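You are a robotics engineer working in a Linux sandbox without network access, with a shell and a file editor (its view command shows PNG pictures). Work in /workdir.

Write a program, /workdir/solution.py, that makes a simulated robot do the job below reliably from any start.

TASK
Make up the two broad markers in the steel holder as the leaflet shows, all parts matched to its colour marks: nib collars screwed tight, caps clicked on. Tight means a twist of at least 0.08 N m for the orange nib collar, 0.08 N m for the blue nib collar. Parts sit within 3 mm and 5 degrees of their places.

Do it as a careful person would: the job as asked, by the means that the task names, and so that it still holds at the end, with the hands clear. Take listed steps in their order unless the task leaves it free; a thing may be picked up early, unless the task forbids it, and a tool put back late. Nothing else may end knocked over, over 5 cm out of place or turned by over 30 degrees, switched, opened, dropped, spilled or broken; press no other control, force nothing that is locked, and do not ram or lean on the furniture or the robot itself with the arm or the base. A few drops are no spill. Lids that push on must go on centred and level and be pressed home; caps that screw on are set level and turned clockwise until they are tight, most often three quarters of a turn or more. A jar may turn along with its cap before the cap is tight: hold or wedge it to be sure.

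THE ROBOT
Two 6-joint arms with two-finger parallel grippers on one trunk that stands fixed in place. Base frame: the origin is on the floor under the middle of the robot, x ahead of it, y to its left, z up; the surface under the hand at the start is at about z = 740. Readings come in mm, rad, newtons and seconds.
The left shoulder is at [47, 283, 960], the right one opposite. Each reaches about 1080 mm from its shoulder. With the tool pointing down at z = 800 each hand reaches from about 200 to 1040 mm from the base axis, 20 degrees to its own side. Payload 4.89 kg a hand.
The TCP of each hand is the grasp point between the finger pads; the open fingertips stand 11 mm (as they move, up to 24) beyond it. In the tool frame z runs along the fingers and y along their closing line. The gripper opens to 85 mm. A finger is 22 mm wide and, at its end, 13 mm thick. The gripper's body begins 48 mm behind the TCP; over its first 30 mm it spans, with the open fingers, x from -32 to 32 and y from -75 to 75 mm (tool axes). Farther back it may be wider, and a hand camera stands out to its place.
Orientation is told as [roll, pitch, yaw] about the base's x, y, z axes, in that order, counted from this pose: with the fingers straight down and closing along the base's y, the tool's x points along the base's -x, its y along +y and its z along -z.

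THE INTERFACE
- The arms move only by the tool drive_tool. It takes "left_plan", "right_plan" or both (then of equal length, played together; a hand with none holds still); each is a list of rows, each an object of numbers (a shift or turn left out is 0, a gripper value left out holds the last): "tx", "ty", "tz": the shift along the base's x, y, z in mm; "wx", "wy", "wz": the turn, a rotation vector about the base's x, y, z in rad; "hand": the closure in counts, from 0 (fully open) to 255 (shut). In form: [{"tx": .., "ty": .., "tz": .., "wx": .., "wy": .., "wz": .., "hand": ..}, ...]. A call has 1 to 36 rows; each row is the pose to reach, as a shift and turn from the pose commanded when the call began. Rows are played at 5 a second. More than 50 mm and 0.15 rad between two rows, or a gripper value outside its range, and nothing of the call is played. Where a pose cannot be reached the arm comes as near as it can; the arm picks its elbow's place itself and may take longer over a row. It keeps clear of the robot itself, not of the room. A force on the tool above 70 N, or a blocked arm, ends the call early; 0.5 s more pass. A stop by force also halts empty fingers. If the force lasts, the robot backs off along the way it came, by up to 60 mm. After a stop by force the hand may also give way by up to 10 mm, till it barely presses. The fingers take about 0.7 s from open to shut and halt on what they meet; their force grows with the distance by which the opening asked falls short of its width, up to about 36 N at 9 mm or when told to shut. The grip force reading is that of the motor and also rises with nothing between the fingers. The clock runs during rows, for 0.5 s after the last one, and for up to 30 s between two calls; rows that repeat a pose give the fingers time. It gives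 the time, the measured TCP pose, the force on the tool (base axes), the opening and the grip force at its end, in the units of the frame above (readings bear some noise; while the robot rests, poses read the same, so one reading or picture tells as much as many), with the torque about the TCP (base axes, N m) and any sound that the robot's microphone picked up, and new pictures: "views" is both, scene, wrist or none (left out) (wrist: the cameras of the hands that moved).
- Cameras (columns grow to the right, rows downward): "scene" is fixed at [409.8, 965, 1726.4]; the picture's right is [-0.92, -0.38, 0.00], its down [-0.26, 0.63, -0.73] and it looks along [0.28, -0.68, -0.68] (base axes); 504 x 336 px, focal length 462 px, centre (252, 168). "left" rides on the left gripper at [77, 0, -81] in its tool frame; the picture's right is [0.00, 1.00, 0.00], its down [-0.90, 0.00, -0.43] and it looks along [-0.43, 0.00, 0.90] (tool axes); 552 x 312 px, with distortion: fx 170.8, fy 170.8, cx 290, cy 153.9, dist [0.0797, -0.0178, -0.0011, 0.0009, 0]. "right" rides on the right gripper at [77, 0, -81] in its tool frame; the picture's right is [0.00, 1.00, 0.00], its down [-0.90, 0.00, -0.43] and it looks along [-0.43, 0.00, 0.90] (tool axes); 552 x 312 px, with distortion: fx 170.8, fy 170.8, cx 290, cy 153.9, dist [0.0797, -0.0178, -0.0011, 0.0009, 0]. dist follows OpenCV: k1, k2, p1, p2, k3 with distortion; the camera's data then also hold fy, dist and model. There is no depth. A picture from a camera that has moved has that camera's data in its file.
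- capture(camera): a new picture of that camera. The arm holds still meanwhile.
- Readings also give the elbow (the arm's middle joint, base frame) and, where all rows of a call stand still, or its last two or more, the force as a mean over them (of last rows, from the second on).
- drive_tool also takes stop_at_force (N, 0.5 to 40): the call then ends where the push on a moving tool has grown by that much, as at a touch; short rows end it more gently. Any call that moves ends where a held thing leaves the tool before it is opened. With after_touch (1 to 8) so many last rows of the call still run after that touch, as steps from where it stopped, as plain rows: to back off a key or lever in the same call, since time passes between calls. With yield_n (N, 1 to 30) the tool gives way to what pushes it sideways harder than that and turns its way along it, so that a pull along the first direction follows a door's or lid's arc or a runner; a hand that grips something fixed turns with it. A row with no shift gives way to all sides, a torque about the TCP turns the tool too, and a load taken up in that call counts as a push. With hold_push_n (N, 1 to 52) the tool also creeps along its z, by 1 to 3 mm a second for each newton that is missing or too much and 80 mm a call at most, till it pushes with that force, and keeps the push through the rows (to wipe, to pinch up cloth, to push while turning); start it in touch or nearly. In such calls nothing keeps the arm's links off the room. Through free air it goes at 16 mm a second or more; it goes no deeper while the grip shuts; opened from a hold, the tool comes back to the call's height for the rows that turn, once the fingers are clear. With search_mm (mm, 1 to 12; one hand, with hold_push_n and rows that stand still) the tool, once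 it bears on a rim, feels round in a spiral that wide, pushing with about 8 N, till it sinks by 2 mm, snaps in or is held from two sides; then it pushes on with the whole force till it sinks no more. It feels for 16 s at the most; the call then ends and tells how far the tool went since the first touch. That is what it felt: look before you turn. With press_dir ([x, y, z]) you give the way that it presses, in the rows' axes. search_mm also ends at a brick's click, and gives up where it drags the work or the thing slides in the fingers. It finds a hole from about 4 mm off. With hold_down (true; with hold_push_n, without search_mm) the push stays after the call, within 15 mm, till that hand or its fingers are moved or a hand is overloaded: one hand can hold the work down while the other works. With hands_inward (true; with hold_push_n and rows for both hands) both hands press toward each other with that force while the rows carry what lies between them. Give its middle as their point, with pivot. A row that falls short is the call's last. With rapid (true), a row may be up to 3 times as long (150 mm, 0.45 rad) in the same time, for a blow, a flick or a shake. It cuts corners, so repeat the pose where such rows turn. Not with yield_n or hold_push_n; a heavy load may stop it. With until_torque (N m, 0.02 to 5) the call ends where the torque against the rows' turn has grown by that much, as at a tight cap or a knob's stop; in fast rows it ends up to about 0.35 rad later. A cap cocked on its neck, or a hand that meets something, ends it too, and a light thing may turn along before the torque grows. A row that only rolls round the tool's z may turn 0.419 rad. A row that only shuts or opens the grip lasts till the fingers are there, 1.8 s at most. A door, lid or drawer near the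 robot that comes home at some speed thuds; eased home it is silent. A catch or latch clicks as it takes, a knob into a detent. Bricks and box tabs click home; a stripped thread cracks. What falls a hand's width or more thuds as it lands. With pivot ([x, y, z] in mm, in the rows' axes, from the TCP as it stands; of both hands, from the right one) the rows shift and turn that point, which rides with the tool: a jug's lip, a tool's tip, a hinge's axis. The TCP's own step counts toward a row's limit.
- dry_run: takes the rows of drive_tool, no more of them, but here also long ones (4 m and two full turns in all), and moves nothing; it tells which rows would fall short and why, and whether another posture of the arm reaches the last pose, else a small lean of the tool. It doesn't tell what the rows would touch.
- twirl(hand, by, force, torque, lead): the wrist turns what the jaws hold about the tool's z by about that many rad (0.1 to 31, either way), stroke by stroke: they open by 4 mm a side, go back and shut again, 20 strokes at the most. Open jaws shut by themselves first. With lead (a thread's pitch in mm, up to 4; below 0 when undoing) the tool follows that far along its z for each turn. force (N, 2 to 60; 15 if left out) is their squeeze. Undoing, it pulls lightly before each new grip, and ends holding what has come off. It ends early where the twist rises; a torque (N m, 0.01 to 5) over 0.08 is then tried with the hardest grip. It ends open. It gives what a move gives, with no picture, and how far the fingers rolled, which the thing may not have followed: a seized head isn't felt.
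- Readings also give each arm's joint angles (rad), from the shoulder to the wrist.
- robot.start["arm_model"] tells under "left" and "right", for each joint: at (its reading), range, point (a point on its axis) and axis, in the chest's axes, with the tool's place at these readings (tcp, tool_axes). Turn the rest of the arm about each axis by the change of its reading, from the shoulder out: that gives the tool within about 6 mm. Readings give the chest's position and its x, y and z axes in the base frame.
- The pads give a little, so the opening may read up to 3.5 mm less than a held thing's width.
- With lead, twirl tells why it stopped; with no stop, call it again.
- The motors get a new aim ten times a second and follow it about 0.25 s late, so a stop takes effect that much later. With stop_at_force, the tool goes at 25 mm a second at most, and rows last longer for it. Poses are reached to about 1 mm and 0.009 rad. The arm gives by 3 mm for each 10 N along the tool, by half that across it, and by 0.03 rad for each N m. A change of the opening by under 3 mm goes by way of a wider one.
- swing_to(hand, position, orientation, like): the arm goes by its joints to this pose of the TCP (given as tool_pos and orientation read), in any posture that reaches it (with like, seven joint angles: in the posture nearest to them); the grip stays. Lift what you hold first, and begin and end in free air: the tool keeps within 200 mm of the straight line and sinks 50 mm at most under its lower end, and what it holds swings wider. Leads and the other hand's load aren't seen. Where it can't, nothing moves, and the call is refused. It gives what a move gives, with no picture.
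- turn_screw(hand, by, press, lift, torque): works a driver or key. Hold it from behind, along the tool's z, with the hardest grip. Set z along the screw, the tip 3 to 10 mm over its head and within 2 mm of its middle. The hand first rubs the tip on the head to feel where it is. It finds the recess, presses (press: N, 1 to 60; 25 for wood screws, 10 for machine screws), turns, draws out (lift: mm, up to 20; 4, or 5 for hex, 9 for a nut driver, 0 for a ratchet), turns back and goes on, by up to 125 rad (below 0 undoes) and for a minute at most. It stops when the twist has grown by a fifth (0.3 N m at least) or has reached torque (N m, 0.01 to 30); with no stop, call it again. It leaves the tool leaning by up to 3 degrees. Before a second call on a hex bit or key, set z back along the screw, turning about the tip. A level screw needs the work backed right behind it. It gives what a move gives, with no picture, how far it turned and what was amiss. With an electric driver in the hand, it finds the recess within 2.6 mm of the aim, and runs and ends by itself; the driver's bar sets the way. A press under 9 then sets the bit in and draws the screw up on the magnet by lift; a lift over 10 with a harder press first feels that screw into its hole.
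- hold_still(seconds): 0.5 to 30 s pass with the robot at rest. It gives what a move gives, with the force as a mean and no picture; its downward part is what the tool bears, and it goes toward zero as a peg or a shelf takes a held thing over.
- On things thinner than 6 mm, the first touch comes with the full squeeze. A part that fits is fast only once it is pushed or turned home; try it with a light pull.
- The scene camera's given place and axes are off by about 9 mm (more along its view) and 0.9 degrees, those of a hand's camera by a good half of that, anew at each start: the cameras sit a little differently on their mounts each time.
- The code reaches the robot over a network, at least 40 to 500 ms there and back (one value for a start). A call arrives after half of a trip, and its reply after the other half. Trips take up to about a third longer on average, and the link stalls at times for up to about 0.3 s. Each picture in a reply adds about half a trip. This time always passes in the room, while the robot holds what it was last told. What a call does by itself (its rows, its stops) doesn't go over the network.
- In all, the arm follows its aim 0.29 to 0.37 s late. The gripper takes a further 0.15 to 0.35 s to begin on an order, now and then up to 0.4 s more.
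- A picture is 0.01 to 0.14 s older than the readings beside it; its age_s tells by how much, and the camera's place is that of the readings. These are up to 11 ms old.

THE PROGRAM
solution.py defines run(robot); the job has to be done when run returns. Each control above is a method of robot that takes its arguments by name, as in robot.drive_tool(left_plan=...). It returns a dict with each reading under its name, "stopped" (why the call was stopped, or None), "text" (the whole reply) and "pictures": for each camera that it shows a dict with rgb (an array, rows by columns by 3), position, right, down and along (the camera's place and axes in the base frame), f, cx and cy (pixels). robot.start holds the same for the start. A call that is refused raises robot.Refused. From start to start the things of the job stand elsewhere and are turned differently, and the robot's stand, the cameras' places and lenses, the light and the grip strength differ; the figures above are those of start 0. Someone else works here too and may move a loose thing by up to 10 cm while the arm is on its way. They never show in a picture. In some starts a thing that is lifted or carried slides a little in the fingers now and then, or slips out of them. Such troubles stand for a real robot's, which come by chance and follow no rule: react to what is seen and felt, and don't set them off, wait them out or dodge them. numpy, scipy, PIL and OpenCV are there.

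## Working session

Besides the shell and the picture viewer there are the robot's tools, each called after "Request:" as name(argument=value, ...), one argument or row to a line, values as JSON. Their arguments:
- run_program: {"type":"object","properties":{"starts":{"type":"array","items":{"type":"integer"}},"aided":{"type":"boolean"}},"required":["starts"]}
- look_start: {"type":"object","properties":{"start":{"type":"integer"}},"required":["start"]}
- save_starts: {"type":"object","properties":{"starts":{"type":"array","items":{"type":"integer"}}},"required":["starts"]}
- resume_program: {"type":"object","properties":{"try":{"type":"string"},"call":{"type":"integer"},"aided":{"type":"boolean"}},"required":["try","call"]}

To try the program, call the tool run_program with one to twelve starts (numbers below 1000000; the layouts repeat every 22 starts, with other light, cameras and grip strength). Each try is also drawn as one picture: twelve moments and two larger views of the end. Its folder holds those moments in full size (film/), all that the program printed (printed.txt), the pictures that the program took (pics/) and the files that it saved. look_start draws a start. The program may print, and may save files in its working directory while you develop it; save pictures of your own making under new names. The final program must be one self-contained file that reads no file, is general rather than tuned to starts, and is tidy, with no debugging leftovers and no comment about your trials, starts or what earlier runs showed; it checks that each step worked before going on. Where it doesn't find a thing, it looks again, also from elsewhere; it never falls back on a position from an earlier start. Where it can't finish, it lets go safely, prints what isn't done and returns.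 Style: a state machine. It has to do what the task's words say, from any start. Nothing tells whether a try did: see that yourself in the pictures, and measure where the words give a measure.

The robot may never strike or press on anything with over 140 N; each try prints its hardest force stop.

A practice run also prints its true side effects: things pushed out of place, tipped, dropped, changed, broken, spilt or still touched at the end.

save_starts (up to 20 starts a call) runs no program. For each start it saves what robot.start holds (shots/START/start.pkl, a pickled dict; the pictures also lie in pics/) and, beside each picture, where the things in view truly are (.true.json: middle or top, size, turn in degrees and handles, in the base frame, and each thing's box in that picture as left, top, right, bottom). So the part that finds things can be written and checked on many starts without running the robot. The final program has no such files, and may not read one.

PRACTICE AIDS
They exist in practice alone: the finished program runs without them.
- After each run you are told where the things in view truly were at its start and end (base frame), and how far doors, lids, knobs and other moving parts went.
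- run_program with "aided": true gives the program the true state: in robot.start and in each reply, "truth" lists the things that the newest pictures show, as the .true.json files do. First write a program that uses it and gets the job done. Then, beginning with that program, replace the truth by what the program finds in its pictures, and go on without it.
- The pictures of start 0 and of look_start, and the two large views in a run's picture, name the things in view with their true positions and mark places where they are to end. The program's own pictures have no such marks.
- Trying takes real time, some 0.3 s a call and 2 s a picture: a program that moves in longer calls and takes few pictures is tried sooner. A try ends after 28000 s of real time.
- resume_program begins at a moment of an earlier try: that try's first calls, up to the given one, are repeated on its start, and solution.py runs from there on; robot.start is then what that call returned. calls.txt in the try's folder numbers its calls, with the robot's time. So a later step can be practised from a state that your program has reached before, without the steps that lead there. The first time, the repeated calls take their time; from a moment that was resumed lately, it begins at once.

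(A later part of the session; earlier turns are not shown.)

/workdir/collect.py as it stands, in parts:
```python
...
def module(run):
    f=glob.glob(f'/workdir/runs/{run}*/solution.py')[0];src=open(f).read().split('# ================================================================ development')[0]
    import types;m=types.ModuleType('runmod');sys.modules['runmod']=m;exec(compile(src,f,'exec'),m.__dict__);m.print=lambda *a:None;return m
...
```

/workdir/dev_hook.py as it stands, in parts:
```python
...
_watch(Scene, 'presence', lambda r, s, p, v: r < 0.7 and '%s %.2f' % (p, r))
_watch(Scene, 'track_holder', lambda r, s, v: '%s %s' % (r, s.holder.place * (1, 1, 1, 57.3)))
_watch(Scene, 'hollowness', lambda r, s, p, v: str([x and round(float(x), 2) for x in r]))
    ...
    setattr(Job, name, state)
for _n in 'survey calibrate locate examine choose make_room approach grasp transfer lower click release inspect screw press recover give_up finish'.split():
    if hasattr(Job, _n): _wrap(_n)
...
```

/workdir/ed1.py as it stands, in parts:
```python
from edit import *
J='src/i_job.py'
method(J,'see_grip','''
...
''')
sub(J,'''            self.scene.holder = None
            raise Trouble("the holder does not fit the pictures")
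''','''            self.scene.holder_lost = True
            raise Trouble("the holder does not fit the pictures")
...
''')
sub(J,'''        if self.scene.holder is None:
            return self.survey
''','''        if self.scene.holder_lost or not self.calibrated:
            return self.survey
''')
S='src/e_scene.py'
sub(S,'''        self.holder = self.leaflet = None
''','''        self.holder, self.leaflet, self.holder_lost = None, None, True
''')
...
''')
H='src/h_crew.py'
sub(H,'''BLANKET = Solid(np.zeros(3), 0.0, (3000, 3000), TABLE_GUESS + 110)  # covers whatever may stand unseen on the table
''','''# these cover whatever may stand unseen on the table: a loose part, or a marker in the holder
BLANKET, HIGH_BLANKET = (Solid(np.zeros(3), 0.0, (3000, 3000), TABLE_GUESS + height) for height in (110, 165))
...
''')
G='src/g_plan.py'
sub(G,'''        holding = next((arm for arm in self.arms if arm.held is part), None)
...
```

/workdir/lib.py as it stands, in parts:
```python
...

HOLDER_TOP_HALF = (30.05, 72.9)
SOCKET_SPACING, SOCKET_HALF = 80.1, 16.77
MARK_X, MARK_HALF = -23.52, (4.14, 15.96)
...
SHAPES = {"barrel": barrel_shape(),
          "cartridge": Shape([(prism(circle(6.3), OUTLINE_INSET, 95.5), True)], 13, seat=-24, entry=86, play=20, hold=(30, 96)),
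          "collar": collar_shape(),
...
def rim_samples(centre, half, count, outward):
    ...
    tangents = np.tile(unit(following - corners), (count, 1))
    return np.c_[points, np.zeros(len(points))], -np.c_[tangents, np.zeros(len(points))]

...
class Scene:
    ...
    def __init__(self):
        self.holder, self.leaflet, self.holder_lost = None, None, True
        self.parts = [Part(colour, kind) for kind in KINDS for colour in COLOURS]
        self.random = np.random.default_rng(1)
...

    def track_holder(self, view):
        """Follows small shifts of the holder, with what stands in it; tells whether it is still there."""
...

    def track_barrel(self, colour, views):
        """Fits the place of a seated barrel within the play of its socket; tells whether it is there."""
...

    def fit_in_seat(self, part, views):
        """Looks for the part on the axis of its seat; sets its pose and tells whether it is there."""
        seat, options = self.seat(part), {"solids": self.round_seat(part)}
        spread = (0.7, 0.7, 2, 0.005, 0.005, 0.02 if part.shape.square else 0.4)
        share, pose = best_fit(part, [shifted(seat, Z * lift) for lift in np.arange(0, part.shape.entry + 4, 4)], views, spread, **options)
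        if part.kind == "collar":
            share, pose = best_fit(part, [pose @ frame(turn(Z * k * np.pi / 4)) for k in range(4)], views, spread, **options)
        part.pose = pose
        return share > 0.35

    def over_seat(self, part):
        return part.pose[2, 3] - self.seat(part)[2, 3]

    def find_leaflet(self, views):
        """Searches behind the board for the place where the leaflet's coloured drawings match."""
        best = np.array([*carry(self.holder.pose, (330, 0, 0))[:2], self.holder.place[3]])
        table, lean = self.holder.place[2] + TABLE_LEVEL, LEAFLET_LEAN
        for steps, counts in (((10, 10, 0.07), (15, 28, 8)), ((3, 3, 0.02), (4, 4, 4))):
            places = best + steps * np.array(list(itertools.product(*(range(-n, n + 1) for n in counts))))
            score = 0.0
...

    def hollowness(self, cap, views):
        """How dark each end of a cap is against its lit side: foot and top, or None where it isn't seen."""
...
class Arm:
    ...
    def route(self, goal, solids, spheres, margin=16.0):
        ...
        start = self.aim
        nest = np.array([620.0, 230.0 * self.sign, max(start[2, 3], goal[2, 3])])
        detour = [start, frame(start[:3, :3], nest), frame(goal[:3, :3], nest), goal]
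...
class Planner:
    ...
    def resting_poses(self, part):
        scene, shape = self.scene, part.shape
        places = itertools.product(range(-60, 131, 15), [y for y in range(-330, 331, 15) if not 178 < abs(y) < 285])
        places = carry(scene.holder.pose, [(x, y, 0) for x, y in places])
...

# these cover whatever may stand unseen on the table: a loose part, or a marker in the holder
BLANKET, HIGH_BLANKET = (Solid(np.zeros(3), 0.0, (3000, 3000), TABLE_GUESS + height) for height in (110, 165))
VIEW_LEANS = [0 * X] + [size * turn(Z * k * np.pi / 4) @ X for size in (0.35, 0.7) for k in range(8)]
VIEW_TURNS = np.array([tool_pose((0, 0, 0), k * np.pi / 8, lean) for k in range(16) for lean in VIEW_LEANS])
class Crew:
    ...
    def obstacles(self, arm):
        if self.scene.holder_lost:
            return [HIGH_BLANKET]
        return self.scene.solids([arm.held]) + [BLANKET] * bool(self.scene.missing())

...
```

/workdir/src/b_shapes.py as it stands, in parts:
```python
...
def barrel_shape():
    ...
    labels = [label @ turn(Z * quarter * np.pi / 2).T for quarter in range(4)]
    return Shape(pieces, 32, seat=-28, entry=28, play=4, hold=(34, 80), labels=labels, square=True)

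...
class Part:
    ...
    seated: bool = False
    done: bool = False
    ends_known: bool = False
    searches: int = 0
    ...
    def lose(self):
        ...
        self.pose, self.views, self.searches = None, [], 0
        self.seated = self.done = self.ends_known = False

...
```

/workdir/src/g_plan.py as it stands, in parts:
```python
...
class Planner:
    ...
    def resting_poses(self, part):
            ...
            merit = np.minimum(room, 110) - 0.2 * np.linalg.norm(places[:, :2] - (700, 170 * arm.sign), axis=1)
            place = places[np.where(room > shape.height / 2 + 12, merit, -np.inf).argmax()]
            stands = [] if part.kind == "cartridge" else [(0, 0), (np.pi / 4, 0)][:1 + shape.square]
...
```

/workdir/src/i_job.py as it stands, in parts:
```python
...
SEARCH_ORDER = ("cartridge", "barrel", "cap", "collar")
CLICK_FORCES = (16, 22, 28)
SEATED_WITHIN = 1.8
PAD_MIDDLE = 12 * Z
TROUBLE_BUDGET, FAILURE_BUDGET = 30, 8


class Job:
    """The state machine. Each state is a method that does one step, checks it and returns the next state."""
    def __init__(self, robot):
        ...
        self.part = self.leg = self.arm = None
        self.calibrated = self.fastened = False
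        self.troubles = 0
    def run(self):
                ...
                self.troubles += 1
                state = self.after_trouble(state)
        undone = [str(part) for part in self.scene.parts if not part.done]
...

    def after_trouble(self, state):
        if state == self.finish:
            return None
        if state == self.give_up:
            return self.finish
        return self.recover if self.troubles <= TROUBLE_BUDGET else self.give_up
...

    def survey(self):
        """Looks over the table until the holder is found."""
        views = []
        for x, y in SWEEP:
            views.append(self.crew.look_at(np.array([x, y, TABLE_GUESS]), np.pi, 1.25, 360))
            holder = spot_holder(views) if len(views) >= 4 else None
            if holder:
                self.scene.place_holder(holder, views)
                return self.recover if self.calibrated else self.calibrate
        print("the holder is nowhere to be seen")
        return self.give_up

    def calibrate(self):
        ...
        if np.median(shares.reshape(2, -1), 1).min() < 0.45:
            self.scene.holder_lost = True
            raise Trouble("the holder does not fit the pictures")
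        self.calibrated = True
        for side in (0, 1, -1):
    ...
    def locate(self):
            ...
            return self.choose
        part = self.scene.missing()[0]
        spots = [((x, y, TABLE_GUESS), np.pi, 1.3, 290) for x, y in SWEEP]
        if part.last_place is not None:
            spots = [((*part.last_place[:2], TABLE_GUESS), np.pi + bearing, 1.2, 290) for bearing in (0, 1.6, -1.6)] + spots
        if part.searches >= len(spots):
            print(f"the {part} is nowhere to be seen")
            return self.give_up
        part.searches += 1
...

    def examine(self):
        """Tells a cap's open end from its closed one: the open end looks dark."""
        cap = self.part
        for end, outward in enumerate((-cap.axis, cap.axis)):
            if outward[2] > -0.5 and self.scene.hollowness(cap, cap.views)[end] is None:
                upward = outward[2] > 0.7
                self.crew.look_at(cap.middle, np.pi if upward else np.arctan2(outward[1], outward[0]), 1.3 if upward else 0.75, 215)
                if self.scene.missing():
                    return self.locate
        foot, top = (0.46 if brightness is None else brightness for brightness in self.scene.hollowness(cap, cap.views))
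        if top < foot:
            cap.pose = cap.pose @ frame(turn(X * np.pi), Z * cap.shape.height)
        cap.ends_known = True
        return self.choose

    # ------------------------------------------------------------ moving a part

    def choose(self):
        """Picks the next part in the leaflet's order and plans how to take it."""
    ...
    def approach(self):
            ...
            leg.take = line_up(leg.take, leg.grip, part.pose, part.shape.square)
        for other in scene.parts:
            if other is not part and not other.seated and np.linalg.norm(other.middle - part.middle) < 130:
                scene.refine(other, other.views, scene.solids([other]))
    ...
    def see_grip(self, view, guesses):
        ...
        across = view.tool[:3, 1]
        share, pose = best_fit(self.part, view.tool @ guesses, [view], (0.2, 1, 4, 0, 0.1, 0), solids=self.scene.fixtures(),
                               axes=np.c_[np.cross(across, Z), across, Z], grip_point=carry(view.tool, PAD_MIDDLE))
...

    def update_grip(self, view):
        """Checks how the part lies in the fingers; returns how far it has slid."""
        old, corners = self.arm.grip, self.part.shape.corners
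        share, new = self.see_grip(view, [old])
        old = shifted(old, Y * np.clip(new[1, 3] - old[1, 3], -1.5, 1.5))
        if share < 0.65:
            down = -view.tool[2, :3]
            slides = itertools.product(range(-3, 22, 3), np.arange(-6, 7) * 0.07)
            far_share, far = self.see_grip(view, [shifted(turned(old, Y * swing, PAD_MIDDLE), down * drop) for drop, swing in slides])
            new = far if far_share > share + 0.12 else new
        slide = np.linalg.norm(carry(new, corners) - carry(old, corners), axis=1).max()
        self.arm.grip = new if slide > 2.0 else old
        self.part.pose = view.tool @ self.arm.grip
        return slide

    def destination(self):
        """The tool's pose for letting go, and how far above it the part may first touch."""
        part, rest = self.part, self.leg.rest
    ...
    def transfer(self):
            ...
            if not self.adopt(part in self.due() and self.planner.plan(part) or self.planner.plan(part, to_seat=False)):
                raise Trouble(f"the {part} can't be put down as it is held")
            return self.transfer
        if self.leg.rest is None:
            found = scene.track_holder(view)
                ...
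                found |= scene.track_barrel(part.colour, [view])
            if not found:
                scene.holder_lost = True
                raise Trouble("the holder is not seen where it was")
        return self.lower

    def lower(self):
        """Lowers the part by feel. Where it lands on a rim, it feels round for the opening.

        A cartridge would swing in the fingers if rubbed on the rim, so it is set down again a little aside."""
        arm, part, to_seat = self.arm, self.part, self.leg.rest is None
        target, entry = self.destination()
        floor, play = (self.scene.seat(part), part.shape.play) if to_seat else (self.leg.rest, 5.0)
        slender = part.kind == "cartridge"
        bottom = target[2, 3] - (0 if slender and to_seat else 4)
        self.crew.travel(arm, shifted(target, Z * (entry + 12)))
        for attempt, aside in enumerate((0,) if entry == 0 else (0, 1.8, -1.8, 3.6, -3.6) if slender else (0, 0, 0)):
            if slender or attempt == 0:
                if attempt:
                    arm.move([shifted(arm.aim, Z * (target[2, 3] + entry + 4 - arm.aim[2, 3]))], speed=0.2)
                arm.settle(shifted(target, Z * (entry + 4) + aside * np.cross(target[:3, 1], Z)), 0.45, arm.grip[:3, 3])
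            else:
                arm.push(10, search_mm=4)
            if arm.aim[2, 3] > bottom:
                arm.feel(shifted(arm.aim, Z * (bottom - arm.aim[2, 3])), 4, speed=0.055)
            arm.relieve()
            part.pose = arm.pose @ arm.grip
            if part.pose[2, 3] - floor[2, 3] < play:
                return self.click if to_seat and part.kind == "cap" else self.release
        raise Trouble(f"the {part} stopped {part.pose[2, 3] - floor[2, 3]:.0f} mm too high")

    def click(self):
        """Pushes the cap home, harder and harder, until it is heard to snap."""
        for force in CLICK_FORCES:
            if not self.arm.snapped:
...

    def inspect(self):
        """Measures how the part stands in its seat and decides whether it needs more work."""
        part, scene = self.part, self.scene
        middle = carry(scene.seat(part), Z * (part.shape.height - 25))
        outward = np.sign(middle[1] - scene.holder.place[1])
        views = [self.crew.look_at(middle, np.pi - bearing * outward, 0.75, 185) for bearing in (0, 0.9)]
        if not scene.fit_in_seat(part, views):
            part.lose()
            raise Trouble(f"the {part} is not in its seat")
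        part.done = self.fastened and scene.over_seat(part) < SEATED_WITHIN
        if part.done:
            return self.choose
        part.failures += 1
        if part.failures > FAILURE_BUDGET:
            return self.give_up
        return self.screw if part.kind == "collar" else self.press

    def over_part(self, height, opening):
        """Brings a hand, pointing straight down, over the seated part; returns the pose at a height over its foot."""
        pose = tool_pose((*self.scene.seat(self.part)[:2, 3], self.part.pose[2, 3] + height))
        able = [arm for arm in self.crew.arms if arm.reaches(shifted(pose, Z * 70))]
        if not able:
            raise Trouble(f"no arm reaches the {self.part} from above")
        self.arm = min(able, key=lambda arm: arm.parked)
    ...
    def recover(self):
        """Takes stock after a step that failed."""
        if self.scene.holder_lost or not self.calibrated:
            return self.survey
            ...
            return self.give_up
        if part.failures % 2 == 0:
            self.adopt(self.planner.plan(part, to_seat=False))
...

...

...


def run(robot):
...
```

```bash
cd /workdir && cat > ed2.py <<'E'
from edit import *
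J='src/i_job.py';S='src/e_scene.py';H='src/h_crew.py';G='src/g_plan.py';B='src/b_shapes.py';C='src/c_view.py';A='src/f_arm.py'
# holder: local search instead of a new survey
sub(H,'''# these cover whatever may stand unseen on the table: a loose part, or a marker in the holder
BLANKET, HIGH_BLANKET = (Solid(np.zeros(3), 0.0, (3000, 3000), TABLE_GUESS + height) for height in (110, 165))
''','''BLANKET = Solid(np.zeros(3), 0.0, (3000, 3000), TABLE_GUESS + 110)  # covers whatever may stand unseen on the table
''')
sub(H,'''        if self.scene.holder_lost:
            return [HIGH_BLANKET]
''','''        if self.scene.holder is None:
            return [BLANKET]
''')
sub(S,'''        self.holder, self.leaflet, self.holder_lost = None, None, True
''','''        self.holder = self.leaflet = None
''')
s=open('/workdir/'+S).read();a=s.index('    def track_holder');b=s.index('    def track_barrel')
s=s[:a]+'''    def track_holder(self, view, reach=12):
        """Follows a shift of the holder by up to some pixels; tells whether it was seen."""
        holder, before, fits = self.holder, self.holder.place, []
        visible = sample(view.bare, view.project(carry(holder.pose, holder.points))).mean()
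        for shift, spread, handicap in ((0.0, (1, 1, 0.05, 0.01), 0.0), (holder.best_shift(view, reach)[0], (9, 9, 0.05, 0.03), 0.1)):
            share = holder.adjust([view], shifts=[shift], spread=spread)[0] / max(visible, 0.3)
            fits.append((share - handicap, holder.place))
            holder.place = before
        share, place = max(fits, key=lambda fit: fit[0])
        if share > 0.45:
            self.move_holder(place)
        return share > 0.45

    def move_holder(self, place):
        """Notes a new place of the holder, and of what stands in it."""
        before, self.holder.place = self.holder.pose, place
        for part in self.parts:
            if part.seated:
                part.pose = self.holder.pose @ inverse(before) @ part.pose

'''+s[b:]
open('/workdir/'+S,'w').write(s)
method(S,'fit_in_seat','''
    def fit_in_seat(self, part, views):
        """Looks for the part on the axis of its seat; returns the share of its edges that fit, and its pose."""
        seat, options = self.seat(part), {"solids": self.round_seat(part)}
        spread = (0.7, 0.7, 2, 0.005, 0.005, 0.02 if part.shape.square else 0.4)
        share, pose = best_fit(part, [shifted(seat, Z * lift) for lift in np.arange(0, part.shape.entry + 4, 4)], views, spread, **options)
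        if part.kind == "collar":
            share, pose = best_fit(part, [pose @ frame(turn(Z * k * np.pi / 4)) for k in range(4)], views, spread, **options)
        return share, pose

    def set_in_seat(self, part, pose):
        """Notes a seated part's pose. If that is off its socket, the holder has been pushed along."""
        offset = (pose - self.holder.seat(part.colour, part.kind))[:2, 3]
        if np.linalg.norm(offset) > 2.5:
            self.move_holder(self.holder.place + (*offset, 0, 0))
            barrel = self.part(part.colour, "barrel")
            barrel.pose = None if barrel is part else shifted(barrel.pose, (pose - barrel.pose)[:3, 3] * (1, 1, 0))
        part.pose, part.seated = pose, True
''')
method(S,'hollowness','''
    def solidity(self, cap, views):
        """How bright the middle of a cap's foot and top is against its rim, or None where that isn't seen."""
        solids, ends = self.solids([cap]), []
        for height, outward in ((0, -cap.axis), (cap.shape.height, cap.axis)):
            middle = carry(cap.pose, prism(circle(4, 8), height, height, circle(8, 8)))
            rim = carry(cap.pose, prism(circle(12.2), height, height, circle(13.0)))
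            ratios, weights = [], []
            for view in views:
                facing = unit(view.eye - middle[0]) @ outward
                sharpness = facing * view.scale(middle[0])
                if sharpness > 0.45 and facing > 0.45 and view.sees(rim).all() and in_sight(view, middle, solids).all():
                    inner, outer = (sample(view.image.mean(2), view.project(points)) for points in (middle, rim))
                    ratios.append((np.percentile(inner, 35) + 2) / (np.percentile(outer, 35) + 2))
                    weights.append(sharpness ** 3)
            ends.append(np.average(ratios, weights=weights) if ratios else None)
        return ends
''')
sub(C,'return np.c_[points, np.zeros(len(points))], -np.c_','return np.c_[points, np.full(len(points), -BEVEL_DEPTH)], -np.c_')
sub(B,'''HOLDER_TOP_HALF = (30.05, 72.9)
''','''HOLDER_TOP_HALF, BEVEL_DEPTH = (30.05, 72.9), 0.4
''')
sub(B,'OUTLINE_INSET, 95.5)','OUTLINE_INSET, 95.0)')
sub(A,'nest = np.array([620.0,','nest = np.array([690.0,')
sub(G,'range(-60, 131, 15)','range(-45, 131, 15)')
E
python3 ed2.py && ./build.sh && cat > t15.py <<'E'
import sys,numpy as np,lib,collections
from collect import *
from lib import *
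np.set_printoptions(precision=2,suppress=True,linewidth=200)
def scene_of(r):
    s=Scene();s.holder=Holder(r['holder'],1)
    for p in s.parts: p.pose,p.seated=r['poses'][p.colour,p.kind]
    return s
def full_view(r,s):
    v=view_of(r,lib)
    if r['grip'] is not None: v.paint_out(v.free,s.part(*r['part']))
    for p in s.parts:
        if p.pose is not None: v.paint_out(v.bare,p)
    return v
if __name__=='__main__':
 for run in sys.argv[1:]:
  rows=collect(run);out=collections.defaultdict(list)
  for r in rows:
    if r['holder'] is None or r['state'] in ('survey','calibrate'): continue
    s=scene_of(r)
    for c in COLOURS:
        p=s.part(c,'cap')
        if p.pose is None or p.seated or (r['grip'] is not None and r['part']==(c,'cap')): continue
        v=view_of(r,lib)
        if v.scale(p.middle)<0.5 or not v.sees(p.middle): continue
        sh=s.refine(p,[v],s.solids([p]))
        e=s.solidity(p,[v])
        for k in (0,1):
            if e[k] is not None and sh>0.5: out[c[0],'lying' if not p.standing else 'stand','FT'[k]].append('%d:%.2f'%(r['call'],e[k]))
  for k in out: print(run,*k,' '.join(out[k]))
E
python3 t15.py 015_start{0,1,2,3} 016_start{3,4,6,7,8,9}
```

```text
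Traceback (most recent call last):
  File "<string>", line 1, in <module>
    import solution
  File "/workdir/solution.py", line 1826, in <module>
    _watch(Scene, 'hollowness', lambda r, s, p, v: str([x and round(float(x), 2) for x in r]))
    ~~~~~~^^^^^^^^^^^^^^^^^^^^^^^^^^^^^^^^^^^^^^^^^^^^^^^^^^^^^^^^^^^^^^^^^^^^^^^^^^^^^^^^^^^^
  File "/workdir/solution.py", line 1816, in _watch
    old = getattr(cls, name) if cls else globals()[name]
          ~~~~~~~^^^^^^^^^^^
AttributeError: type object 'Scene' has no attribute 'hollowness'
python3.13: can't open file '/workdir/t15.py': [Errno 2] No such file or directory
```

```bash
cd /workdir && sed -i "s/'hollowness'/'solidity'/; s/^_watch(Scene, 'fit_in_seat'.*/_watch(Scene, 'fit_in_seat', lambda r, s, p, v: '%.2f over %.1f at %s' % (r[0], r[1][2, 3] - s.seat(p)[2, 3], r[1][:3, 3]))/; s/^_watch(Scene, 'track_holder', lambda r, s, v:/_watch(Scene, 'track_holder', lambda r, s, *v:/" dev_hook.py && ./build.sh; cat > t15.py <<'E'
import sys,numpy as np,lib,collections
from collect import *
from lib import *
np.set_printoptions(precision=2,suppress=True,linewidth=200)
def scene_of(r):
    s=Scene();s.holder=Holder(r['holder'],1)
    for p in s.parts: p.pose,p.seated=r['poses'][p.colour,p.kind]
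    return s
def full_view(r,s):
    v=view_of(r,lib)
    if r['grip'] is not None: v.paint_out(v.free,s.part(*r['part']))
    for p in s.parts:
        if p.pose is not None: v.paint_out(v.bare,p)
    return v
if __name__=='__main__':
 for run in sys.argv[1:]:
  rows=collect(run);out=collections.defaultdict(list)
  for r in rows:
    if r['holder'] is None or r['state'] in ('survey','calibrate'): continue
    s=scene_of(r)
    for c in COLOURS:
        p=s.part(c,'cap')
        if p.pose is None or p.seated or (r['grip'] is not None and r['part']==(c,'cap')): continue
        v=view_of(r,lib)
        if v.scale(p.middle)<0.5 or not v.sees(p.middle): continue
        sh=s.refine(p,[v],s.solids([p]))
        e=s.solidity(p,[v])
        for k in (0,1):
            if e[k] is not None and sh>0.5: out[c[0],'lying' if not p.standing else 'stand','FT'[k]].append('%d:%.2f'%(r['call'],e[k]))
  for k in out: print(run,*k,' '.join(out[k]))
E
python3 t15.py 015_start{0,1,2,3} 016_start{3,4,6,7,8,9} | cut -c1-230
```

```text
015_start0 o stand T 64:1.00 72:1.01 75:1.02 99:1.00 101:1.00 107:1.05 120:1.02 122:1.04 128:1.01 182:0.99 210:1.06 212:1.08
015_start0 b stand T 142:1.03 144:1.02 251:1.06 253:1.08
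015_start1 o stand T 38:0.96 186:0.97 206:0.98 208:0.95
015_start1 b stand T 76:1.02 79:0.97 88:1.02 102:1.01 104:1.03 122:0.97 124:1.02 174:1.01 177:1.01 179:1.01 181:1.01 231:1.02 233:1.02
015_start2 b stand T 102:1.03 128:1.02 130:1.04 132:1.03 173:1.02 183:1.03 256:1.04 258:1.00 260:1.04
015_start2 o lying F 220:1.01
015_start2 o lying T 228:1.01 230:0.99
015_start3 o stand T 63:0.98
016_start3 o stand T 61:0.97 97:0.97 99:0.97 206:0.98 208:0.96
016_start3 b lying F 83:0.35 94:0.44 138:0.44
016_start3 b lying T 237:0.51 239:0.50
016_start3 b stand F 294:0.51
016_start4 b stand T 59:1.03 61:1.02 81:1.05 102:1.03 104:1.00 122:1.04 148:1.04 150:1.01 158:1.03 160:1.01 179:1.04 190:1.03 218:1.03 220:1.01 224:1.07 226:1.08
016_start4 o stand T 63:0.99 72:1.00 86:0.98 88:0.99 108:0.98 162:0.98 165:0.98 195:0.97 197:0.92
016_start6 o stand T 59:0.99 76:1.05 88:0.98 90:1.01 111:0.99 126:1.01 134:0.99 138:1.01 149:1.02 158:1.00 168:0.99 189:0.99 191:1.02 199:0.99 201:1.01 203:1.05 205:1.07
016_start6 b stand T 88:1.04 111:1.05 126:1.08 189:1.03 203:1.04 205:1.04 228:1.07 230:1.03
016_start7 b lying F 45:0.52 83:0.51 85:0.56 103:0.53 105:0.45
016_start7 o stand T 65:0.98 83:0.99 85:1.00 103:1.00 105:1.00 213:0.98 215:1.00
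016_start7 b lying T 238:1.11
016_start8 o stand T 93:1.00 199:1.00 201:1.04
016_start8 b stand T 93:1.01 95:1.05 199:1.02 201:1.03 224:1.09 226:1.05
016_start9 o stand T 38:1.01 40:1.02 118:1.01 163:1.05 177:1.01 186:1.01 194:1.00 202:1.00
016_start9 b stand T 169:1.03
```

```bash
cd /workdir && cat > ed3.py <<'E'
from edit import *
J='src/i_job.py';S='src/e_scene.py';H='src/h_crew.py';G='src/g_plan.py';B='src/b_shapes.py';C='src/c_view.py';A='src/f_arm.py'
method(S,'solidity','''
    def open_end(self, cap):
        """Above zero if the pictures show the cap's foot to be its open end, below zero if it is the top.

        A closed end is evenly bright; an open one shows a dark bore within a lighter rim."""
        solids, ends = self.solids([cap]), []
        for height, outward in ((0, -cap.axis), (cap.shape.height, cap.axis)):
            middle = carry(cap.pose, prism(circle(4, 8), height, height, circle(8, 8)))
            rim = carry(cap.pose, prism(circle(12.2), height, height, circle(13.0)))
            ratios, weights = [0.75], [1e-6]
            for view in cap.views:
                facing = unit(view.eye - middle[0]) @ outward
                sharpness = facing * view.scale(middle[0])
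                if min(sharpness, facing) > 0.45 and view.sees(rim).all() and in_sight(view, middle, solids).all():
                    inner, outer = (sample(view.image.mean(2), view.project(points)) for points in (middle, rim))
                    ratios.append((np.percentile(inner, 35) + 2) / (np.percentile(outer, 35) + 2))
                    weights.append(sharpness ** 3)
            ends.append(np.average(ratios, weights=weights))
        return ends[1] - ends[0]
''')
method(J,'survey','''
    def survey(self):
        """Looks over the table until the holder is found."""
        views = []
        for x, y in SWEEP:
            views.append(self.crew.look_at(np.array([x, y, TABLE_GUESS]), np.pi, 1.25, 360))
            self.scene.holder = spot_holder(views) if len(views) >= 4 else None
            if self.scene.holder:
                return self.calibrate
        print("the holder is nowhere to be seen")
        return self.give_up
''')
sub(J,'''            self.scene.holder_lost = True
            raise Trouble("the holder does not fit the pictures")
''','''            self.scene.holder = None
            raise Trouble("the holder does not fit the pictures")
''')
method(J,'after_trouble','''
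    def after_trouble(self, state):
        ending = {self.give_up: self.let_go, self.let_go: self.finish, self.finish: None}
        return ending.get(state, self.recover if self.troubles <= TROUBLE_BUDGET else self.give_up)
''')
sub(J,'''        part = self.scene.missing()[0]
        spots =''','''        part = self.scene.missing()[0]
        if part.searches == 3 and part in self.due():
            share, pose = self.scene.fit_in_seat(part, part.views)
            if share > 0.55:
                self.scene.set_in_seat(part, pose)
                return self.choose
        spots =''')
method(J,'examine','''
    def examine(self):
        """Looks at a cap's ends until it is plain which of them is the open one."""
        cap, scene = self.part, self.scene
        ends = sorted([outward for outward in (cap.axis, -cap.axis) if outward[2] > -0.5], key=lambda outward: outward[0])
        for swing, outward in itertools.product((0, 0.5, -0.5), ends):
            upward = outward[2] > 0.7
            self.crew.look_at(cap.middle, swing + (np.pi if upward else np.arctan2(*outward[1::-1])), 1.3 if upward else 0.7, 175)
            if scene.missing():
                return self.locate
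            scene.refine(cap, cap.views, scene.solids([cap]))
            if abs(scene.open_end(cap)) > PLAIN_END:
                break
        if scene.open_end(cap) < 0:
            cap.pose = cap.pose @ frame(turn(X * np.pi), Z * cap.shape.height)
        cap.ends_known = True
        return self.choose
''')
sub(J,'''SEATED_WITHIN = 1.8
''','''SEATED_WITHIN, PLAIN_END = 1.8, 0.12
''')
sub(J,'''        for other in scene.parts:
            if other is not part and not other.seated and''','''        if part.kind == "cap" and part.ends_known and scene.open_end(part) < -PLAIN_END:
            part.ends_known = False
            raise Trouble(f"the {part} lies the other way round")
        for other in scene.parts:
            if other is not part and not other.seated and''')
sub(J,'(0.2, 1, 4, 0, 0.1, 0)','(0.2, 1, 4, 0, 0.02, 0)')
method(J,'update_grip','''
    def update_grip(self, view):
        """Checks how the part lies in the fingers; returns how far it has slid."""
        old, corners = self.arm.grip, self.part.shape.corners
        share, new = self.see_grip(view, [old])
        old = shifted(old, Y * np.clip(new[1, 3] - old[1, 3], -1.5, 1.5))
        for swings, handicap in (([0], 0.1), (np.arange(-6, 7) * 0.07, 0.27)):
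            if share < 0.7 - handicap / 2:
                slides = itertools.product(range(-3, 31, 3), swings)
                guesses = [shifted(turned(old, Y * swing, PAD_MIDDLE), -drop * view.tool[2, :3]) for drop, swing in slides]
                far_share, far = self.see_grip(view, guesses)
                share, new = (far_share, far) if far_share - handicap > share else (share, new)
        slide = np.linalg.norm(carry(new, corners) - carry(old, corners), axis=1).max()
        self.arm.grip = new if slide > 2.0 else old
        self.part.pose = view.tool @ self.arm.grip
        return slide
''')
sub(J,'''            if not found:
                scene.holder_lost = True
                raise Trouble("the holder is not seen where it was")
        return self.lower
''','''            if not found:
                return self.seek_holder
        return self.lower

    def seek_holder(self):
        """Looks for the holder from above and from either side."""
        for bearing in (0, 0.9, -0.9):
            view = self.crew.look_at(self.scene.holder.place[:3], np.pi + bearing, 1.1, 280, [self.arm])
            if self.scene.track_holder(view, reach=40):
                return self.lower
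        raise Trouble("the holder is not seen where it was")
''')
method(J,'lower','''
    def lower(self):
        """Lowers the part by feel. Where it lands on a rim, it feels round for the opening.

        A cartridge would swing in the fingers if rubbed on the rim, so it is set down again a little aside."""
        arm, part, to_seat = self.arm, self.part, self.leg.rest is None
        target, entry = self.destination()
        floor, play = (self.scene.seat(part), part.shape.play) if to_seat else (self.leg.rest, 5.0)
        slender = part.kind == "cartridge"
        bottom, above = target[2, 3] - (0 if slender and to_seat else 4), shifted(target, Z * (entry + 4))
        self.crew.travel(arm, shifted(target, Z * (entry + 25)))
        if arm.feel(above, 4):
            raise Trouble(f"the {part} touched something too soon")
        for attempt, aside in enumerate([(0, 0)] if entry == 0 else POKES if slender else [(0, 0)] * 2):
            if slender or attempt == 0:
                if attempt:
                    arm.move([shifted(arm.aim, Z * (above[2, 3] - arm.aim[2, 3]))], speed=0.2)
                arm.settle(shifted(above, np.c_[np.cross(target[:3, 1], Z), target[:3, 1]] @ aside), 0.45, arm.grip[:3, 3])
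            else:
                arm.push(10, search_mm=4)
            if arm.aim[2, 3] > bottom:
                arm.feel(shifted(arm.aim, Z * (bottom - arm.aim[2, 3])), 4, speed=0.055)
            arm.relieve()
            part.pose = arm.pose @ arm.grip
            if part.pose[2, 3] - floor[2, 3] < play or arm.snapped:
                return self.click if to_seat and part.kind == "cap" else self.release
        raise Trouble(f"the {part} stopped {part.pose[2, 3] - floor[2, 3]:.0f} mm too high")
''')
sub(J,'''CLICK_FORCES =''','''POKES = [(0, 0), (1.8, 0), (-1.8, 0), (0, 1.6), (0, -1.6), (3.6, 0), (-3.6, 0)]  # along the pads and across them
CLICK_FORCES =''')
sub(B,'entry=28, play=4,','entry=28, play=20,')
method(J,'inspect','''
    def inspect(self):
        """Measures how the part stands in its seat and decides whether it needs more work."""
        part, scene = self.part, self.scene
        middle = carry(scene.seat(part), Z * (part.shape.height - 25))
        outward, views = np.sign(middle[1] - scene.holder.place[1]), []
        for bearings in ((0, 0.9), (0.45, 1.6)):
            views += [self.crew.look_at(middle, np.pi - bearing * outward, 0.75, 185) for bearing in bearings]
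            share, pose = scene.fit_in_seat(part, views)
            if share > 0.55:
                break
        if share < 0.35:
            part.lose()
            raise Trouble(f"the {part} is not in its seat")
        scene.set_in_seat(part, pose)
        part.done = part.fastened and scene.over_seat(part) < SEATED_WITHIN
        if part.done:
            return self.choose
        part.failures += 1
        if part.failures > FAILURE_BUDGET:
            return self.give_up
        return self.screw if part.kind == "collar" else self.press
''')
s=open('/workdir/'+J).read().replace('self.fastened','part.fastened').replace('self.calibrated = part.fastened = False','self.calibrated = False');open('/workdir/'+J,'w').write(s)
sub(B,'''    done: bool = False
''','''    fastened: bool = False
    done: bool = False
''')
sub(B,'self.seated = self.done = self.ends_known','self.seated = self.fastened = self.done = self.ends_known')
sub(J,'if self.scene.holder_lost or not self.calibrated:','if not self.calibrated:')
sub(J,'''        if part.failures % 2 == 0:
''','''        if part.failures % 2 == 0:
            part.ends_known = False
''')
method(J,'give_up','''
    def give_up(self):
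        """Takes what a hand still holds to a free spot."""
        arm = self.arm
        if arm and arm.held and self.adopt(self.planner.plan(arm.held, to_seat=False)):
            self.crew.travel(arm, shifted(self.leg.leave, Z * 45))
        return self.let_go

    def let_go(self):
        """Sets it down on whatever is under it."""
        arm = self.arm
        if arm and arm.held:
            opening, arm.held = arm.held.shape.opening, None
            if arm.gap > 5:
                arm.feel(shifted(arm.aim, Z * (TABLE_GUESS - arm.aim[2, 3])), 4)
            arm.set_fingers(opening)
        return self.finish
''')
sub(G,'''            place = places[np.where(''','''            merit += scene.random.exponential(10.0 * max(part.failures - 1, 0), len(places))
            place = places[np.where(''')
E
python3 ed3.py; sed -i "s/_watch(Scene, 'solidity'.*/_watch(Scene, 'open_end', lambda r, s, p: '%.2f' % r)/; s/transfer lower click/transfer seek_holder let_go lower click/" dev_hook.py; ./build.sh
cat > t16.py <<'E'
from t15 import *
import copy
N={'barrel': 'marker barrel', 'cartridge': 'ink cartridge', 'collar': 'nib collar', 'cap': 'broad marker cap'}
rng=np.random.default_rng(0)
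for run in sys.argv[1:]:
  rows=collect(run);out=[]
  for r in rows:
    if r['state']!='transfer': continue
    t=r['truth'].get('steel marker holder')
    if not t or np.linalg.norm(r['tool'][:2,3]-t['centre'][:2])>130: continue
    o=''
    for d in (0,7):
        s=scene_of(r);a=rng.uniform(0,6.3)
        if d: s.move_holder(np.r_[np.array(t['centre'][:2])+d*np.array([np.cos(a),np.sin(a)]),s.holder.place[2:]])
        v=full_view(r,s);ok=s.track_holder(v);e=np.linalg.norm(s.holder.place[:2]-t['centre'][:2])
        o+=('%.1f'%e if ok else ' - ')+'/'
    out.append(r['part'][1][:3]+' '+o)
  print(run,' '.join(out))
E
python3 t16.py 015_start{0,1,2,3} 016_start{3,4,6,7,8,9}
```

```text
015_start0 bar 0.4/0.5/ bar 0.9/0.9/ bar 0.5/0.5/ car 0.6/0.5/ car 0.8/0.9/ col 0.4/0.4/ col 0.8/0.8/ cap 0.7/0.7/ cap 1.1/1.1/
015_start1 bar 1.1/1.1/ bar 0.5/0.5/ car 0.6/0.6/ car 0.4/0.4/ col 0.7/0.8/ col 0.9/0.9/ cap 1.0/1.0/ cap 1.1/1.1/
015_start2 bar 0.4/0.4/ bar 0.3/0.4/ car 0.3/0.4/ car 0.3/0.3/ col 0.3/0.4/ col 0.2/0.2/ cap  - / - / cap 0.4/0.4/
015_start3 bar 0.1/0.1/
016_start3 bar 0.3/0.3/ bar 1.1/ - / car 0.2/0.2/ car 0.2/0.5/ col 0.5/0.6/ col 0.4/0.2/ cap 0.3/0.3/ cap 0.3/ - / cap 0.6/0.6/ cap 1.3/ - / cap  - / - /
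016_start4 bar 0.7/ - / bar 0.2/0.1/ car 0.6/6.6/ car 0.3/ - / col  - / - / col 0.2/0.2/ cap 0.6/0.7/ cap 0.7/0.6/
016_start6 bar 0.5/0.5/ bar 0.6/0.5/ car 0.5/0.7/ car 0.7/0.7/ col 0.6/0.7/ col 0.6/0.6/ cap 0.8/0.9/ cap 0.7/0.9/
016_start7 bar 0.6/0.6/ bar 0.5/0.5/ car 0.3/0.3/ car 0.4/0.4/ col 1.1/1.1/ col  - / - / cap 0.7/0.7/ cap  - / - /
016_start8 bar 0.6/0.6/ bar 0.4/0.4/ car 0.5/0.6/ car 0.9/0.9/ col  - / - / col 0.9/0.9/ cap 1.0/1.0/ cap 0.9/0.8/
016_start9 bar 0.9/0.9/ bar 0.7/0.7/ bar 0.6/0.6/ car 0.7/0.7/ car 0.9/0.9/
```

```bash
cd /workdir && cat > t17.py <<'E'
from t15 import *
N={'barrel': 'marker barrel', 'cartridge': 'ink cartridge', 'collar': 'nib collar', 'cap': 'broad marker cap'}
res=collections.defaultdict(list)
for run in sys.argv[1:]:
  rows=collect(run)
  for r0,r in zip(rows,rows[1:]):
    if r['state']==r0['state']=='inspect' and r['part']==r0['part']:
        c,k=r['part'];s=scene_of(r);vs=[full_view(x,s) for x in (r0,r)]
        p=s.part(c,k);t=r['truth'][c+' '+N[k]]
        sh,pose=s.fit_in_seat(p,vs);res[k,'there'].append(sh);res[k,'dz'].append(carry(pose,p.shape.middle)[2]-t['centre'][2])
        if k!='cap':
            p.pose=pose;n=s.part(c,KINDS[KINDS.index(k)+1]);n.pose=None
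            res[n.kind,'absent'].append(s.fit_in_seat(n,vs)[0])
for k in sorted(res): print(k,np.sort(res[k]).round(2))
E
python3 t17.py 015_start{0,1,2} 016_start{3,4,6,7,8} > tmp/o1 &
cat > t18.py <<'E'
from t15 import *
import types
N={'barrel': 'marker barrel', 'cartridge': 'ink cartridge', 'collar': 'nib collar', 'cap': 'broad marker cap'}
rng=np.random.default_rng(0)
def trial(r,grip):
    s=scene_of(r);j=Job.__new__(Job);j.scene=s;j.part=s.part(*r['part']);j.arm=types.SimpleNamespace(grip=grip)
    v=full_view(r,s);sl=j.update_grip(v)
    return np.linalg.norm(carry(j.arm.grip,(0,0,0))-carry(r['grip'],(0,0,0))),sl
for run in sys.argv[1:]:
  rows=collect(run);out=[]
  for r0,r in zip(rows,rows[1:]):
    if r['state']!='transfer' or r0['state']!='approach': continue
    o=r['part'][1][:3]
    for d in (0,4,10,20):
        o+=' %.1f'%trial(r,shifted(r['grip'],d*r['tool'][2,:3]))[0]
    out.append(o)
  print(run,' | '.join(out))
E
python3 t18.py 015_start{0,1,2} 016_start{3,4,6,7,8,9}; wait; cat tmp/o1
```

```text
015_start0 bar 1.0 1.0 1.0 1.0 | bar 0.9 1.0 1.0 1.0 | car 0.8 1.5 1.5 1.6 | car 0.7 2.0 5.3 2.0 | col 1.1 1.2 1.1 1.2 | col 0.6 0.7 0.6 0.7 | cap 0.9 1.0 1.0 0.9 | cap 1.2 1.2 1.4 1.5
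015_start1 bar 0.6 0.6 0.7 0.7 | bar 0.6 1.0 1.0 1.0 | car 0.7 1.5 7.8 1.4 | car 0.2 1.4 6.9 1.4 | col 0.7 0.8 1.0 1.0 | col 0.8 1.0 0.9 0.9 | cap 0.3 0.8 0.7 0.6 | cap 0.3 0.3 0.5 0.4
015_start2 bar 0.1 0.1 0.8 0.6 | bar 0.3 0.5 0.4 0.4 | car 0.2 0.7 6.7 0.8 | car 0.1 4.0 1.4 1.5 | col 0.1 0.3 0.4 0.3 | col 0.4 0.7 0.8 0.6 | cap 0.2 0.9 0.9 0.9 | cap 0.1 0.5 1.1 0.4
016_start3 bar 0.6 0.8 1.7 0.8 | bar 0.5 0.7 1.2 0.7 | bar 0.5 0.8 1.0 1.0 | car 0.5 1.4 6.8 1.6 | car 2.2 4.0 6.3 5.4 | col 0.6 0.8 0.8 0.8 | col 0.8 1.2 1.3 1.3 | cap 0.7 0.9 0.9 0.9 | cap 0.7 0.9 0.9 0.8 | cap 0.4 1.1 1.4 1.0 | cap 0.7 1.0 0.9 0.7
016_start4 bar 0.1 0.2 0.2 0.3 | bar 0.0 1.1 2.0 1.3 | car 0.1 4.0 5.9 0.9 | car 2.1 4.0 6.1 2.2 | col 0.4 0.4 0.4 0.5 | col 0.0 0.2 0.3 0.2 | cap 0.1 0.1 0.1 0.1 | cap 0.1 0.6 0.8 1.1
016_start6 bar 0.7 0.8 0.8 0.8 | bar 1.0 2.5 3.0 1.2 | car 0.9 1.4 1.5 1.4 | car 0.1 4.0 1.8 1.8 | col 0.0 0.5 0.6 0.6 | col 0.9 0.8 1.1 1.2 | cap 0.5 0.7 0.7 0.7 | cap 0.6 0.9 1.3 1.3
016_start7 bar 0.5 0.6 0.6 0.6 | bar 0.7 0.9 0.9 0.9 | car 0.2 1.1 5.9 1.1 | car 0.6 4.0 5.3 1.6 | col 0.1 0.2 0.2 0.3 | col 0.7 1.2 1.3 1.2 | col 0.9 1.1 1.1 1.0 | cap 0.0 0.2 0.2 0.2 | cap 0.1 1.0 1.0 1.0
016_start8 bar 0.5 0.7 0.8 0.8 | bar 0.5 0.6 0.6 0.6 | car 0.3 4.0 6.7 6.7 | car 0.4 4.0 7.4 3.0 | col 0.4 0.5 0.5 0.5 | col 0.0 0.3 0.3 0.4 | cap 0.6 0.6 0.6 0.5 | cap 0.5 0.7 0.8 0.8
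016_start9 bar 2.2 1.6 2.2 2.1 | bar 16.3 16.3 16.3 17.3 | bar 2.5 3.6 3.5 2.3 | car 0.5 2.0 2.0 2.0 | car 0.6 1.2 7.2 1.2
('barrel', 'dz') [-0.68 -0.5  -0.43 -0.03  0.01  0.02  0.02  0.2   0.22  0.31  0.35  0.38  0.45  0.65  0.68  0.82]
('barrel', 'there') [0.75 0.76 0.78 0.79 0.82 0.82 0.83 0.84 0.84 0.86 0.87 0.88 0.89 0.89 0.9  0.9 ]
('cap', 'absent') [0.14 0.14 0.17 0.18 0.18 0.19 0.19 0.19 0.19 0.19 0.2  0.2  0.21 0.22 0.23 0.23 0.24 0.24 0.24 0.24 0.26 0.26 0.26 0.26 0.26 0.27 0.27 0.27 0.27 0.27 0.27 0.28 0.28 0.29 0.29 0.29 0.3  0.3  0.31
 0.31 0.31 0.32 0.32 0.33 0.33 0.33 0.35 0.36]
('cap', 'dz') [-1.63 -1.59 -1.35 -1.35 -1.17 -0.74 -0.66 -0.58 -0.58 -0.5  -0.4  -0.26 -0.15 -0.08  0.17  0.39]
('cap', 'there') [0.71 0.72 0.72 0.72 0.72 0.72 0.73 0.73 0.73 0.73 0.73 0.73 0.74 0.74 0.74 0.74]
('cartridge', 'absent') [0.   0.   0.   0.   0.   0.   0.   0.   0.01 0.01 0.01 0.01 0.01 0.02 0.04 0.07]
('cartridge', 'dz') [-1.11 -0.8  -0.8  -0.74 -0.46 -0.24 -0.17 -0.06  0.17  0.18  0.26  0.3   0.38  0.4   0.43  1.05]
('cartridge', 'there') [0.68 0.69 0.72 0.74 0.75 0.75 0.76 0.76 0.78 0.78 0.78 0.79 0.79 0.79 0.8  0.8 ]
('collar', 'absent') [0.08 0.08 0.08 0.09 0.09 0.1  0.1  0.1  0.11 0.11 0.11 0.11 0.11 0.14 0.16 0.19]
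('collar', 'dz') [-0.98 -0.81 -0.78 -0.63 -0.59 -0.59 -0.5  -0.46 -0.43 -0.35 -0.34 -0.32 -0.31 -0.27 -0.24 -0.19 -0.16 -0.12 -0.07 -0.05 -0.03 -0.03  0.03  0.03  0.08  0.1   0.13  0.19  0.27  0.53  0.54  0.54  0.54
  0.6   0.62  0.82  1.07  1.13  1.69  2.08  2.29  2.54  2.87  3.2   4.55  4.85  5.02  5.58]
('collar', 'there') [0.47 0.47 0.51 0.51 0.51 0.52 0.53 0.53 0.53 0.54 0.55 0.56 0.58 0.58 0.6  0.6  0.6  0.61 0.61 0.61 0.61 0.62 0.64 0.64 0.65 0.65 0.65 0.66 0.66 0.67 0.67 0.68 0.68 0.69 0.69 0.69 0.69 0.71 0.71
 0.71 0.71 0.71 0.71 0.71 0.72 0.74 0.75 0.75]
```

```bash
cd /workdir && cat > ed4.py <<'E'
from edit import *
J='src/i_job.py'
method(J,'see_grip','''
    def see_grip(self, view, drops, swings):
        """Fits the held part to a picture, trying slides and swings; returns the share that fits, and the grip."""
        across, grip = view.tool[:3, 1], self.arm.grip
        guesses = [shifted(view.tool @ turned(grip, Y * swing, PAD_MIDDLE), -drop * Z) for drop in drops for swing in swings]
        share, pose = best_fit(self.part, guesses, [view], (0.2, 1, 4, 0, 0.05 * any(swings), 0), solids=self.scene.fixtures(),
                               axes=np.c_[np.cross(across, Z), across, Z], grip_point=carry(view.tool, PAD_MIDDLE))
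        return share, inverse(view.tool) @ pose
''')
method(J,'update_grip','''
    def update_grip(self, view):
        """Checks how the part lies in the fingers; returns how far it has slid."""
        old, corners, score = self.arm.grip, self.part.shape.corners, -1.0
        for drops, swings, handicap in MISHAPS:
            if score + handicap < 0.85:
                share, grip = self.see_grip(view, drops, swings)
                if share - handicap > score:
                    score, new = share - handicap, grip
        old = shifted(old, Y * np.clip(new[1, 3] - old[1, 3], -1.5, 1.5))
        slide = np.linalg.norm(carry(new, corners) - carry(old, corners), axis=1).max()
        self.arm.grip = new if slide > 2.0 else old
        self.part.pose = view.tool @ self.arm.grip
        return slide
''')
sub(J,'''PAD_MIDDLE = 12 * Z
''','''PAD_MIDDLE = 12 * Z
# what may become of a held part: slides down, swings between the pads, and how much better that must fit
MISHAPS = [([0], [0], 0.0), (range(-3, 31, 3), [0], 0.04), (range(0, 31, 3), (-0.06, 0.06), 0.14),
           (range(0, 31, 3), np.arange(-6, 7) * 0.07, 0.3)]
''')
sub(J,'if share < 0.35:','if share < 0.42:')
E
python3 ed4.py; ./build.sh; python3 t18.py 015_start{0,1,2} 016_start3 & python3 t18.py 016_start{4,6,7,8,9}; wait
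```

```text
015_start0 bar 1.0 1.0 1.0 1.0 | bar 0.9 0.9 1.0 1.0 | car 0.8 1.5 1.9 1.6 | car 0.6 2.0 4.7 1.7 | col 1.1 1.2 1.1 1.1 | col 0.5 0.5 0.5 0.6 | cap 0.8 0.9 0.8 0.8 | cap 1.2 1.3 1.5 1.3
015_start1 bar 0.6 0.6 0.6 0.8 | bar 0.6 0.9 0.8 0.9 | car 0.7 1.5 1.1 1.3 | car 0.3 0.3 0.3 0.3 | col 0.7 0.7 0.8 0.8 | col 0.9 1.0 1.0 0.9 | cap 0.4 0.6 0.5 0.5 | cap 0.3 0.3 0.4 0.4
015_start2 bar 0.1 0.1 0.3 0.7 | bar 0.3 0.4 0.6 0.5 | car 0.1 0.6 0.6 0.7 | car 0.0 4.0 0.4 0.4 | col 0.1 0.5 0.1 0.2 | col 0.4 0.6 0.8 0.6 | cap 0.2 0.5 0.4 0.7 | cap 0.2 0.4 1.0 0.4
016_start3 bar 0.6 0.7 0.7 0.7 | bar 0.6 0.6 0.6 0.6 | bar 0.5 0.5 0.5 0.5 | car 0.5 0.6 0.6 0.6 | car 0.0 4.0 5.7 5.8 | col 0.6 0.7 0.7 0.7 | col 0.9 1.0 1.0 1.0 | cap 0.7 0.8 0.8 0.8 | cap 0.8 0.9 2.2 2.5 | cap 0.4 0.6 0.8 0.9 | cap 0.7 0.9 0.9 0.8
016_start4 bar 0.1 0.3 0.3 0.3 | bar 0.0 0.2 0.8 0.1 | car 0.0 0.8 0.8 0.9 | car 0.1 4.0 5.5 0.4 | col 0.3 0.4 0.4 0.4 | col 0.0 0.3 0.3 0.3 | cap 0.1 0.1 0.1 0.1 | cap 0.0 0.6 1.0 0.8
016_start6 bar 0.7 0.8 0.8 0.8 | bar 0.9 1.0 1.0 1.0 | car 0.9 0.9 0.9 0.9 | car 0.1 0.4 0.4 0.4 | col 0.0 0.2 0.2 0.5 | col 0.8 0.9 0.9 1.2 | cap 0.6 0.6 0.6 0.6 | cap 0.6 0.9 1.3 1.6
016_start7 bar 0.5 0.6 0.6 0.6 | bar 0.7 0.7 0.8 0.7 | car 0.2 1.1 1.1 1.3 | car 0.6 0.6 0.6 0.6 | col 0.1 0.4 0.4 0.3 | col 0.7 1.2 1.1 1.2 | col 0.9 1.0 1.0 1.0 | cap 0.0 0.1 0.1 0.1 | cap 0.1 1.0 1.0 1.0
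016_start8 bar 0.4 0.7 0.8 0.7 | bar 0.5 0.5 0.5 0.5 | car 0.3 4.0 6.5 5.0 | car 0.4 4.0 2.8 2.8 | col 0.4 0.4 0.4 0.5 | col 0.0 0.3 0.3 0.4 | cap 0.6 0.6 0.6 0.6 | cap 0.5 0.7 0.7 0.7
016_start9 bar 2.2 1.7 2.2 2.2 | bar 15.2 16.2 16.4 16.3 | bar 0.0 1.5 1.5 1.5 | car 12.6 12.1 11.7 10.7 | car 0.6 1.1 1.1 0.9
```

```bash
cd /workdir && python3 - <<'E'
from edit import *
sub('src/i_job.py','''                raise Trouble(f"the {part} can't be put down as it is held")
            return self.transfer
''','''                raise Trouble(f"the {part} can't be put down as it is held")
''')
E
./build.sh
sed -n '/def recover/,/def give_up/p' src/i_job.py
```

```text
    def recover(self):
        """Takes stock after a step that failed."""
        if not self.calibrated:
            return self.survey
        arm, part = self.arm, self.part
        if arm is None:
            return self.locate
        part.failures += 1
        if arm.held and arm.gap < 5:
            part.pose = arm.pose @ arm.grip
            arm.set_fingers(part.shape.opening)
            over_seat = self.leg.rest is None and np.linalg.norm((part.pose - self.scene.seat(part))[:2, 3]) < 10
            if over_seat:
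                return self.release
            part.lose()
        arm.relieve()
        if not arm.held:
            return self.choose
        if part.failures > FAILURE_BUDGET:
            return self.give_up
        if part.failures % 2 == 0:
            part.ends_known = False
            self.adopt(self.planner.plan(part, to_seat=False))
        return self.transfer

    def give_up(self):
```

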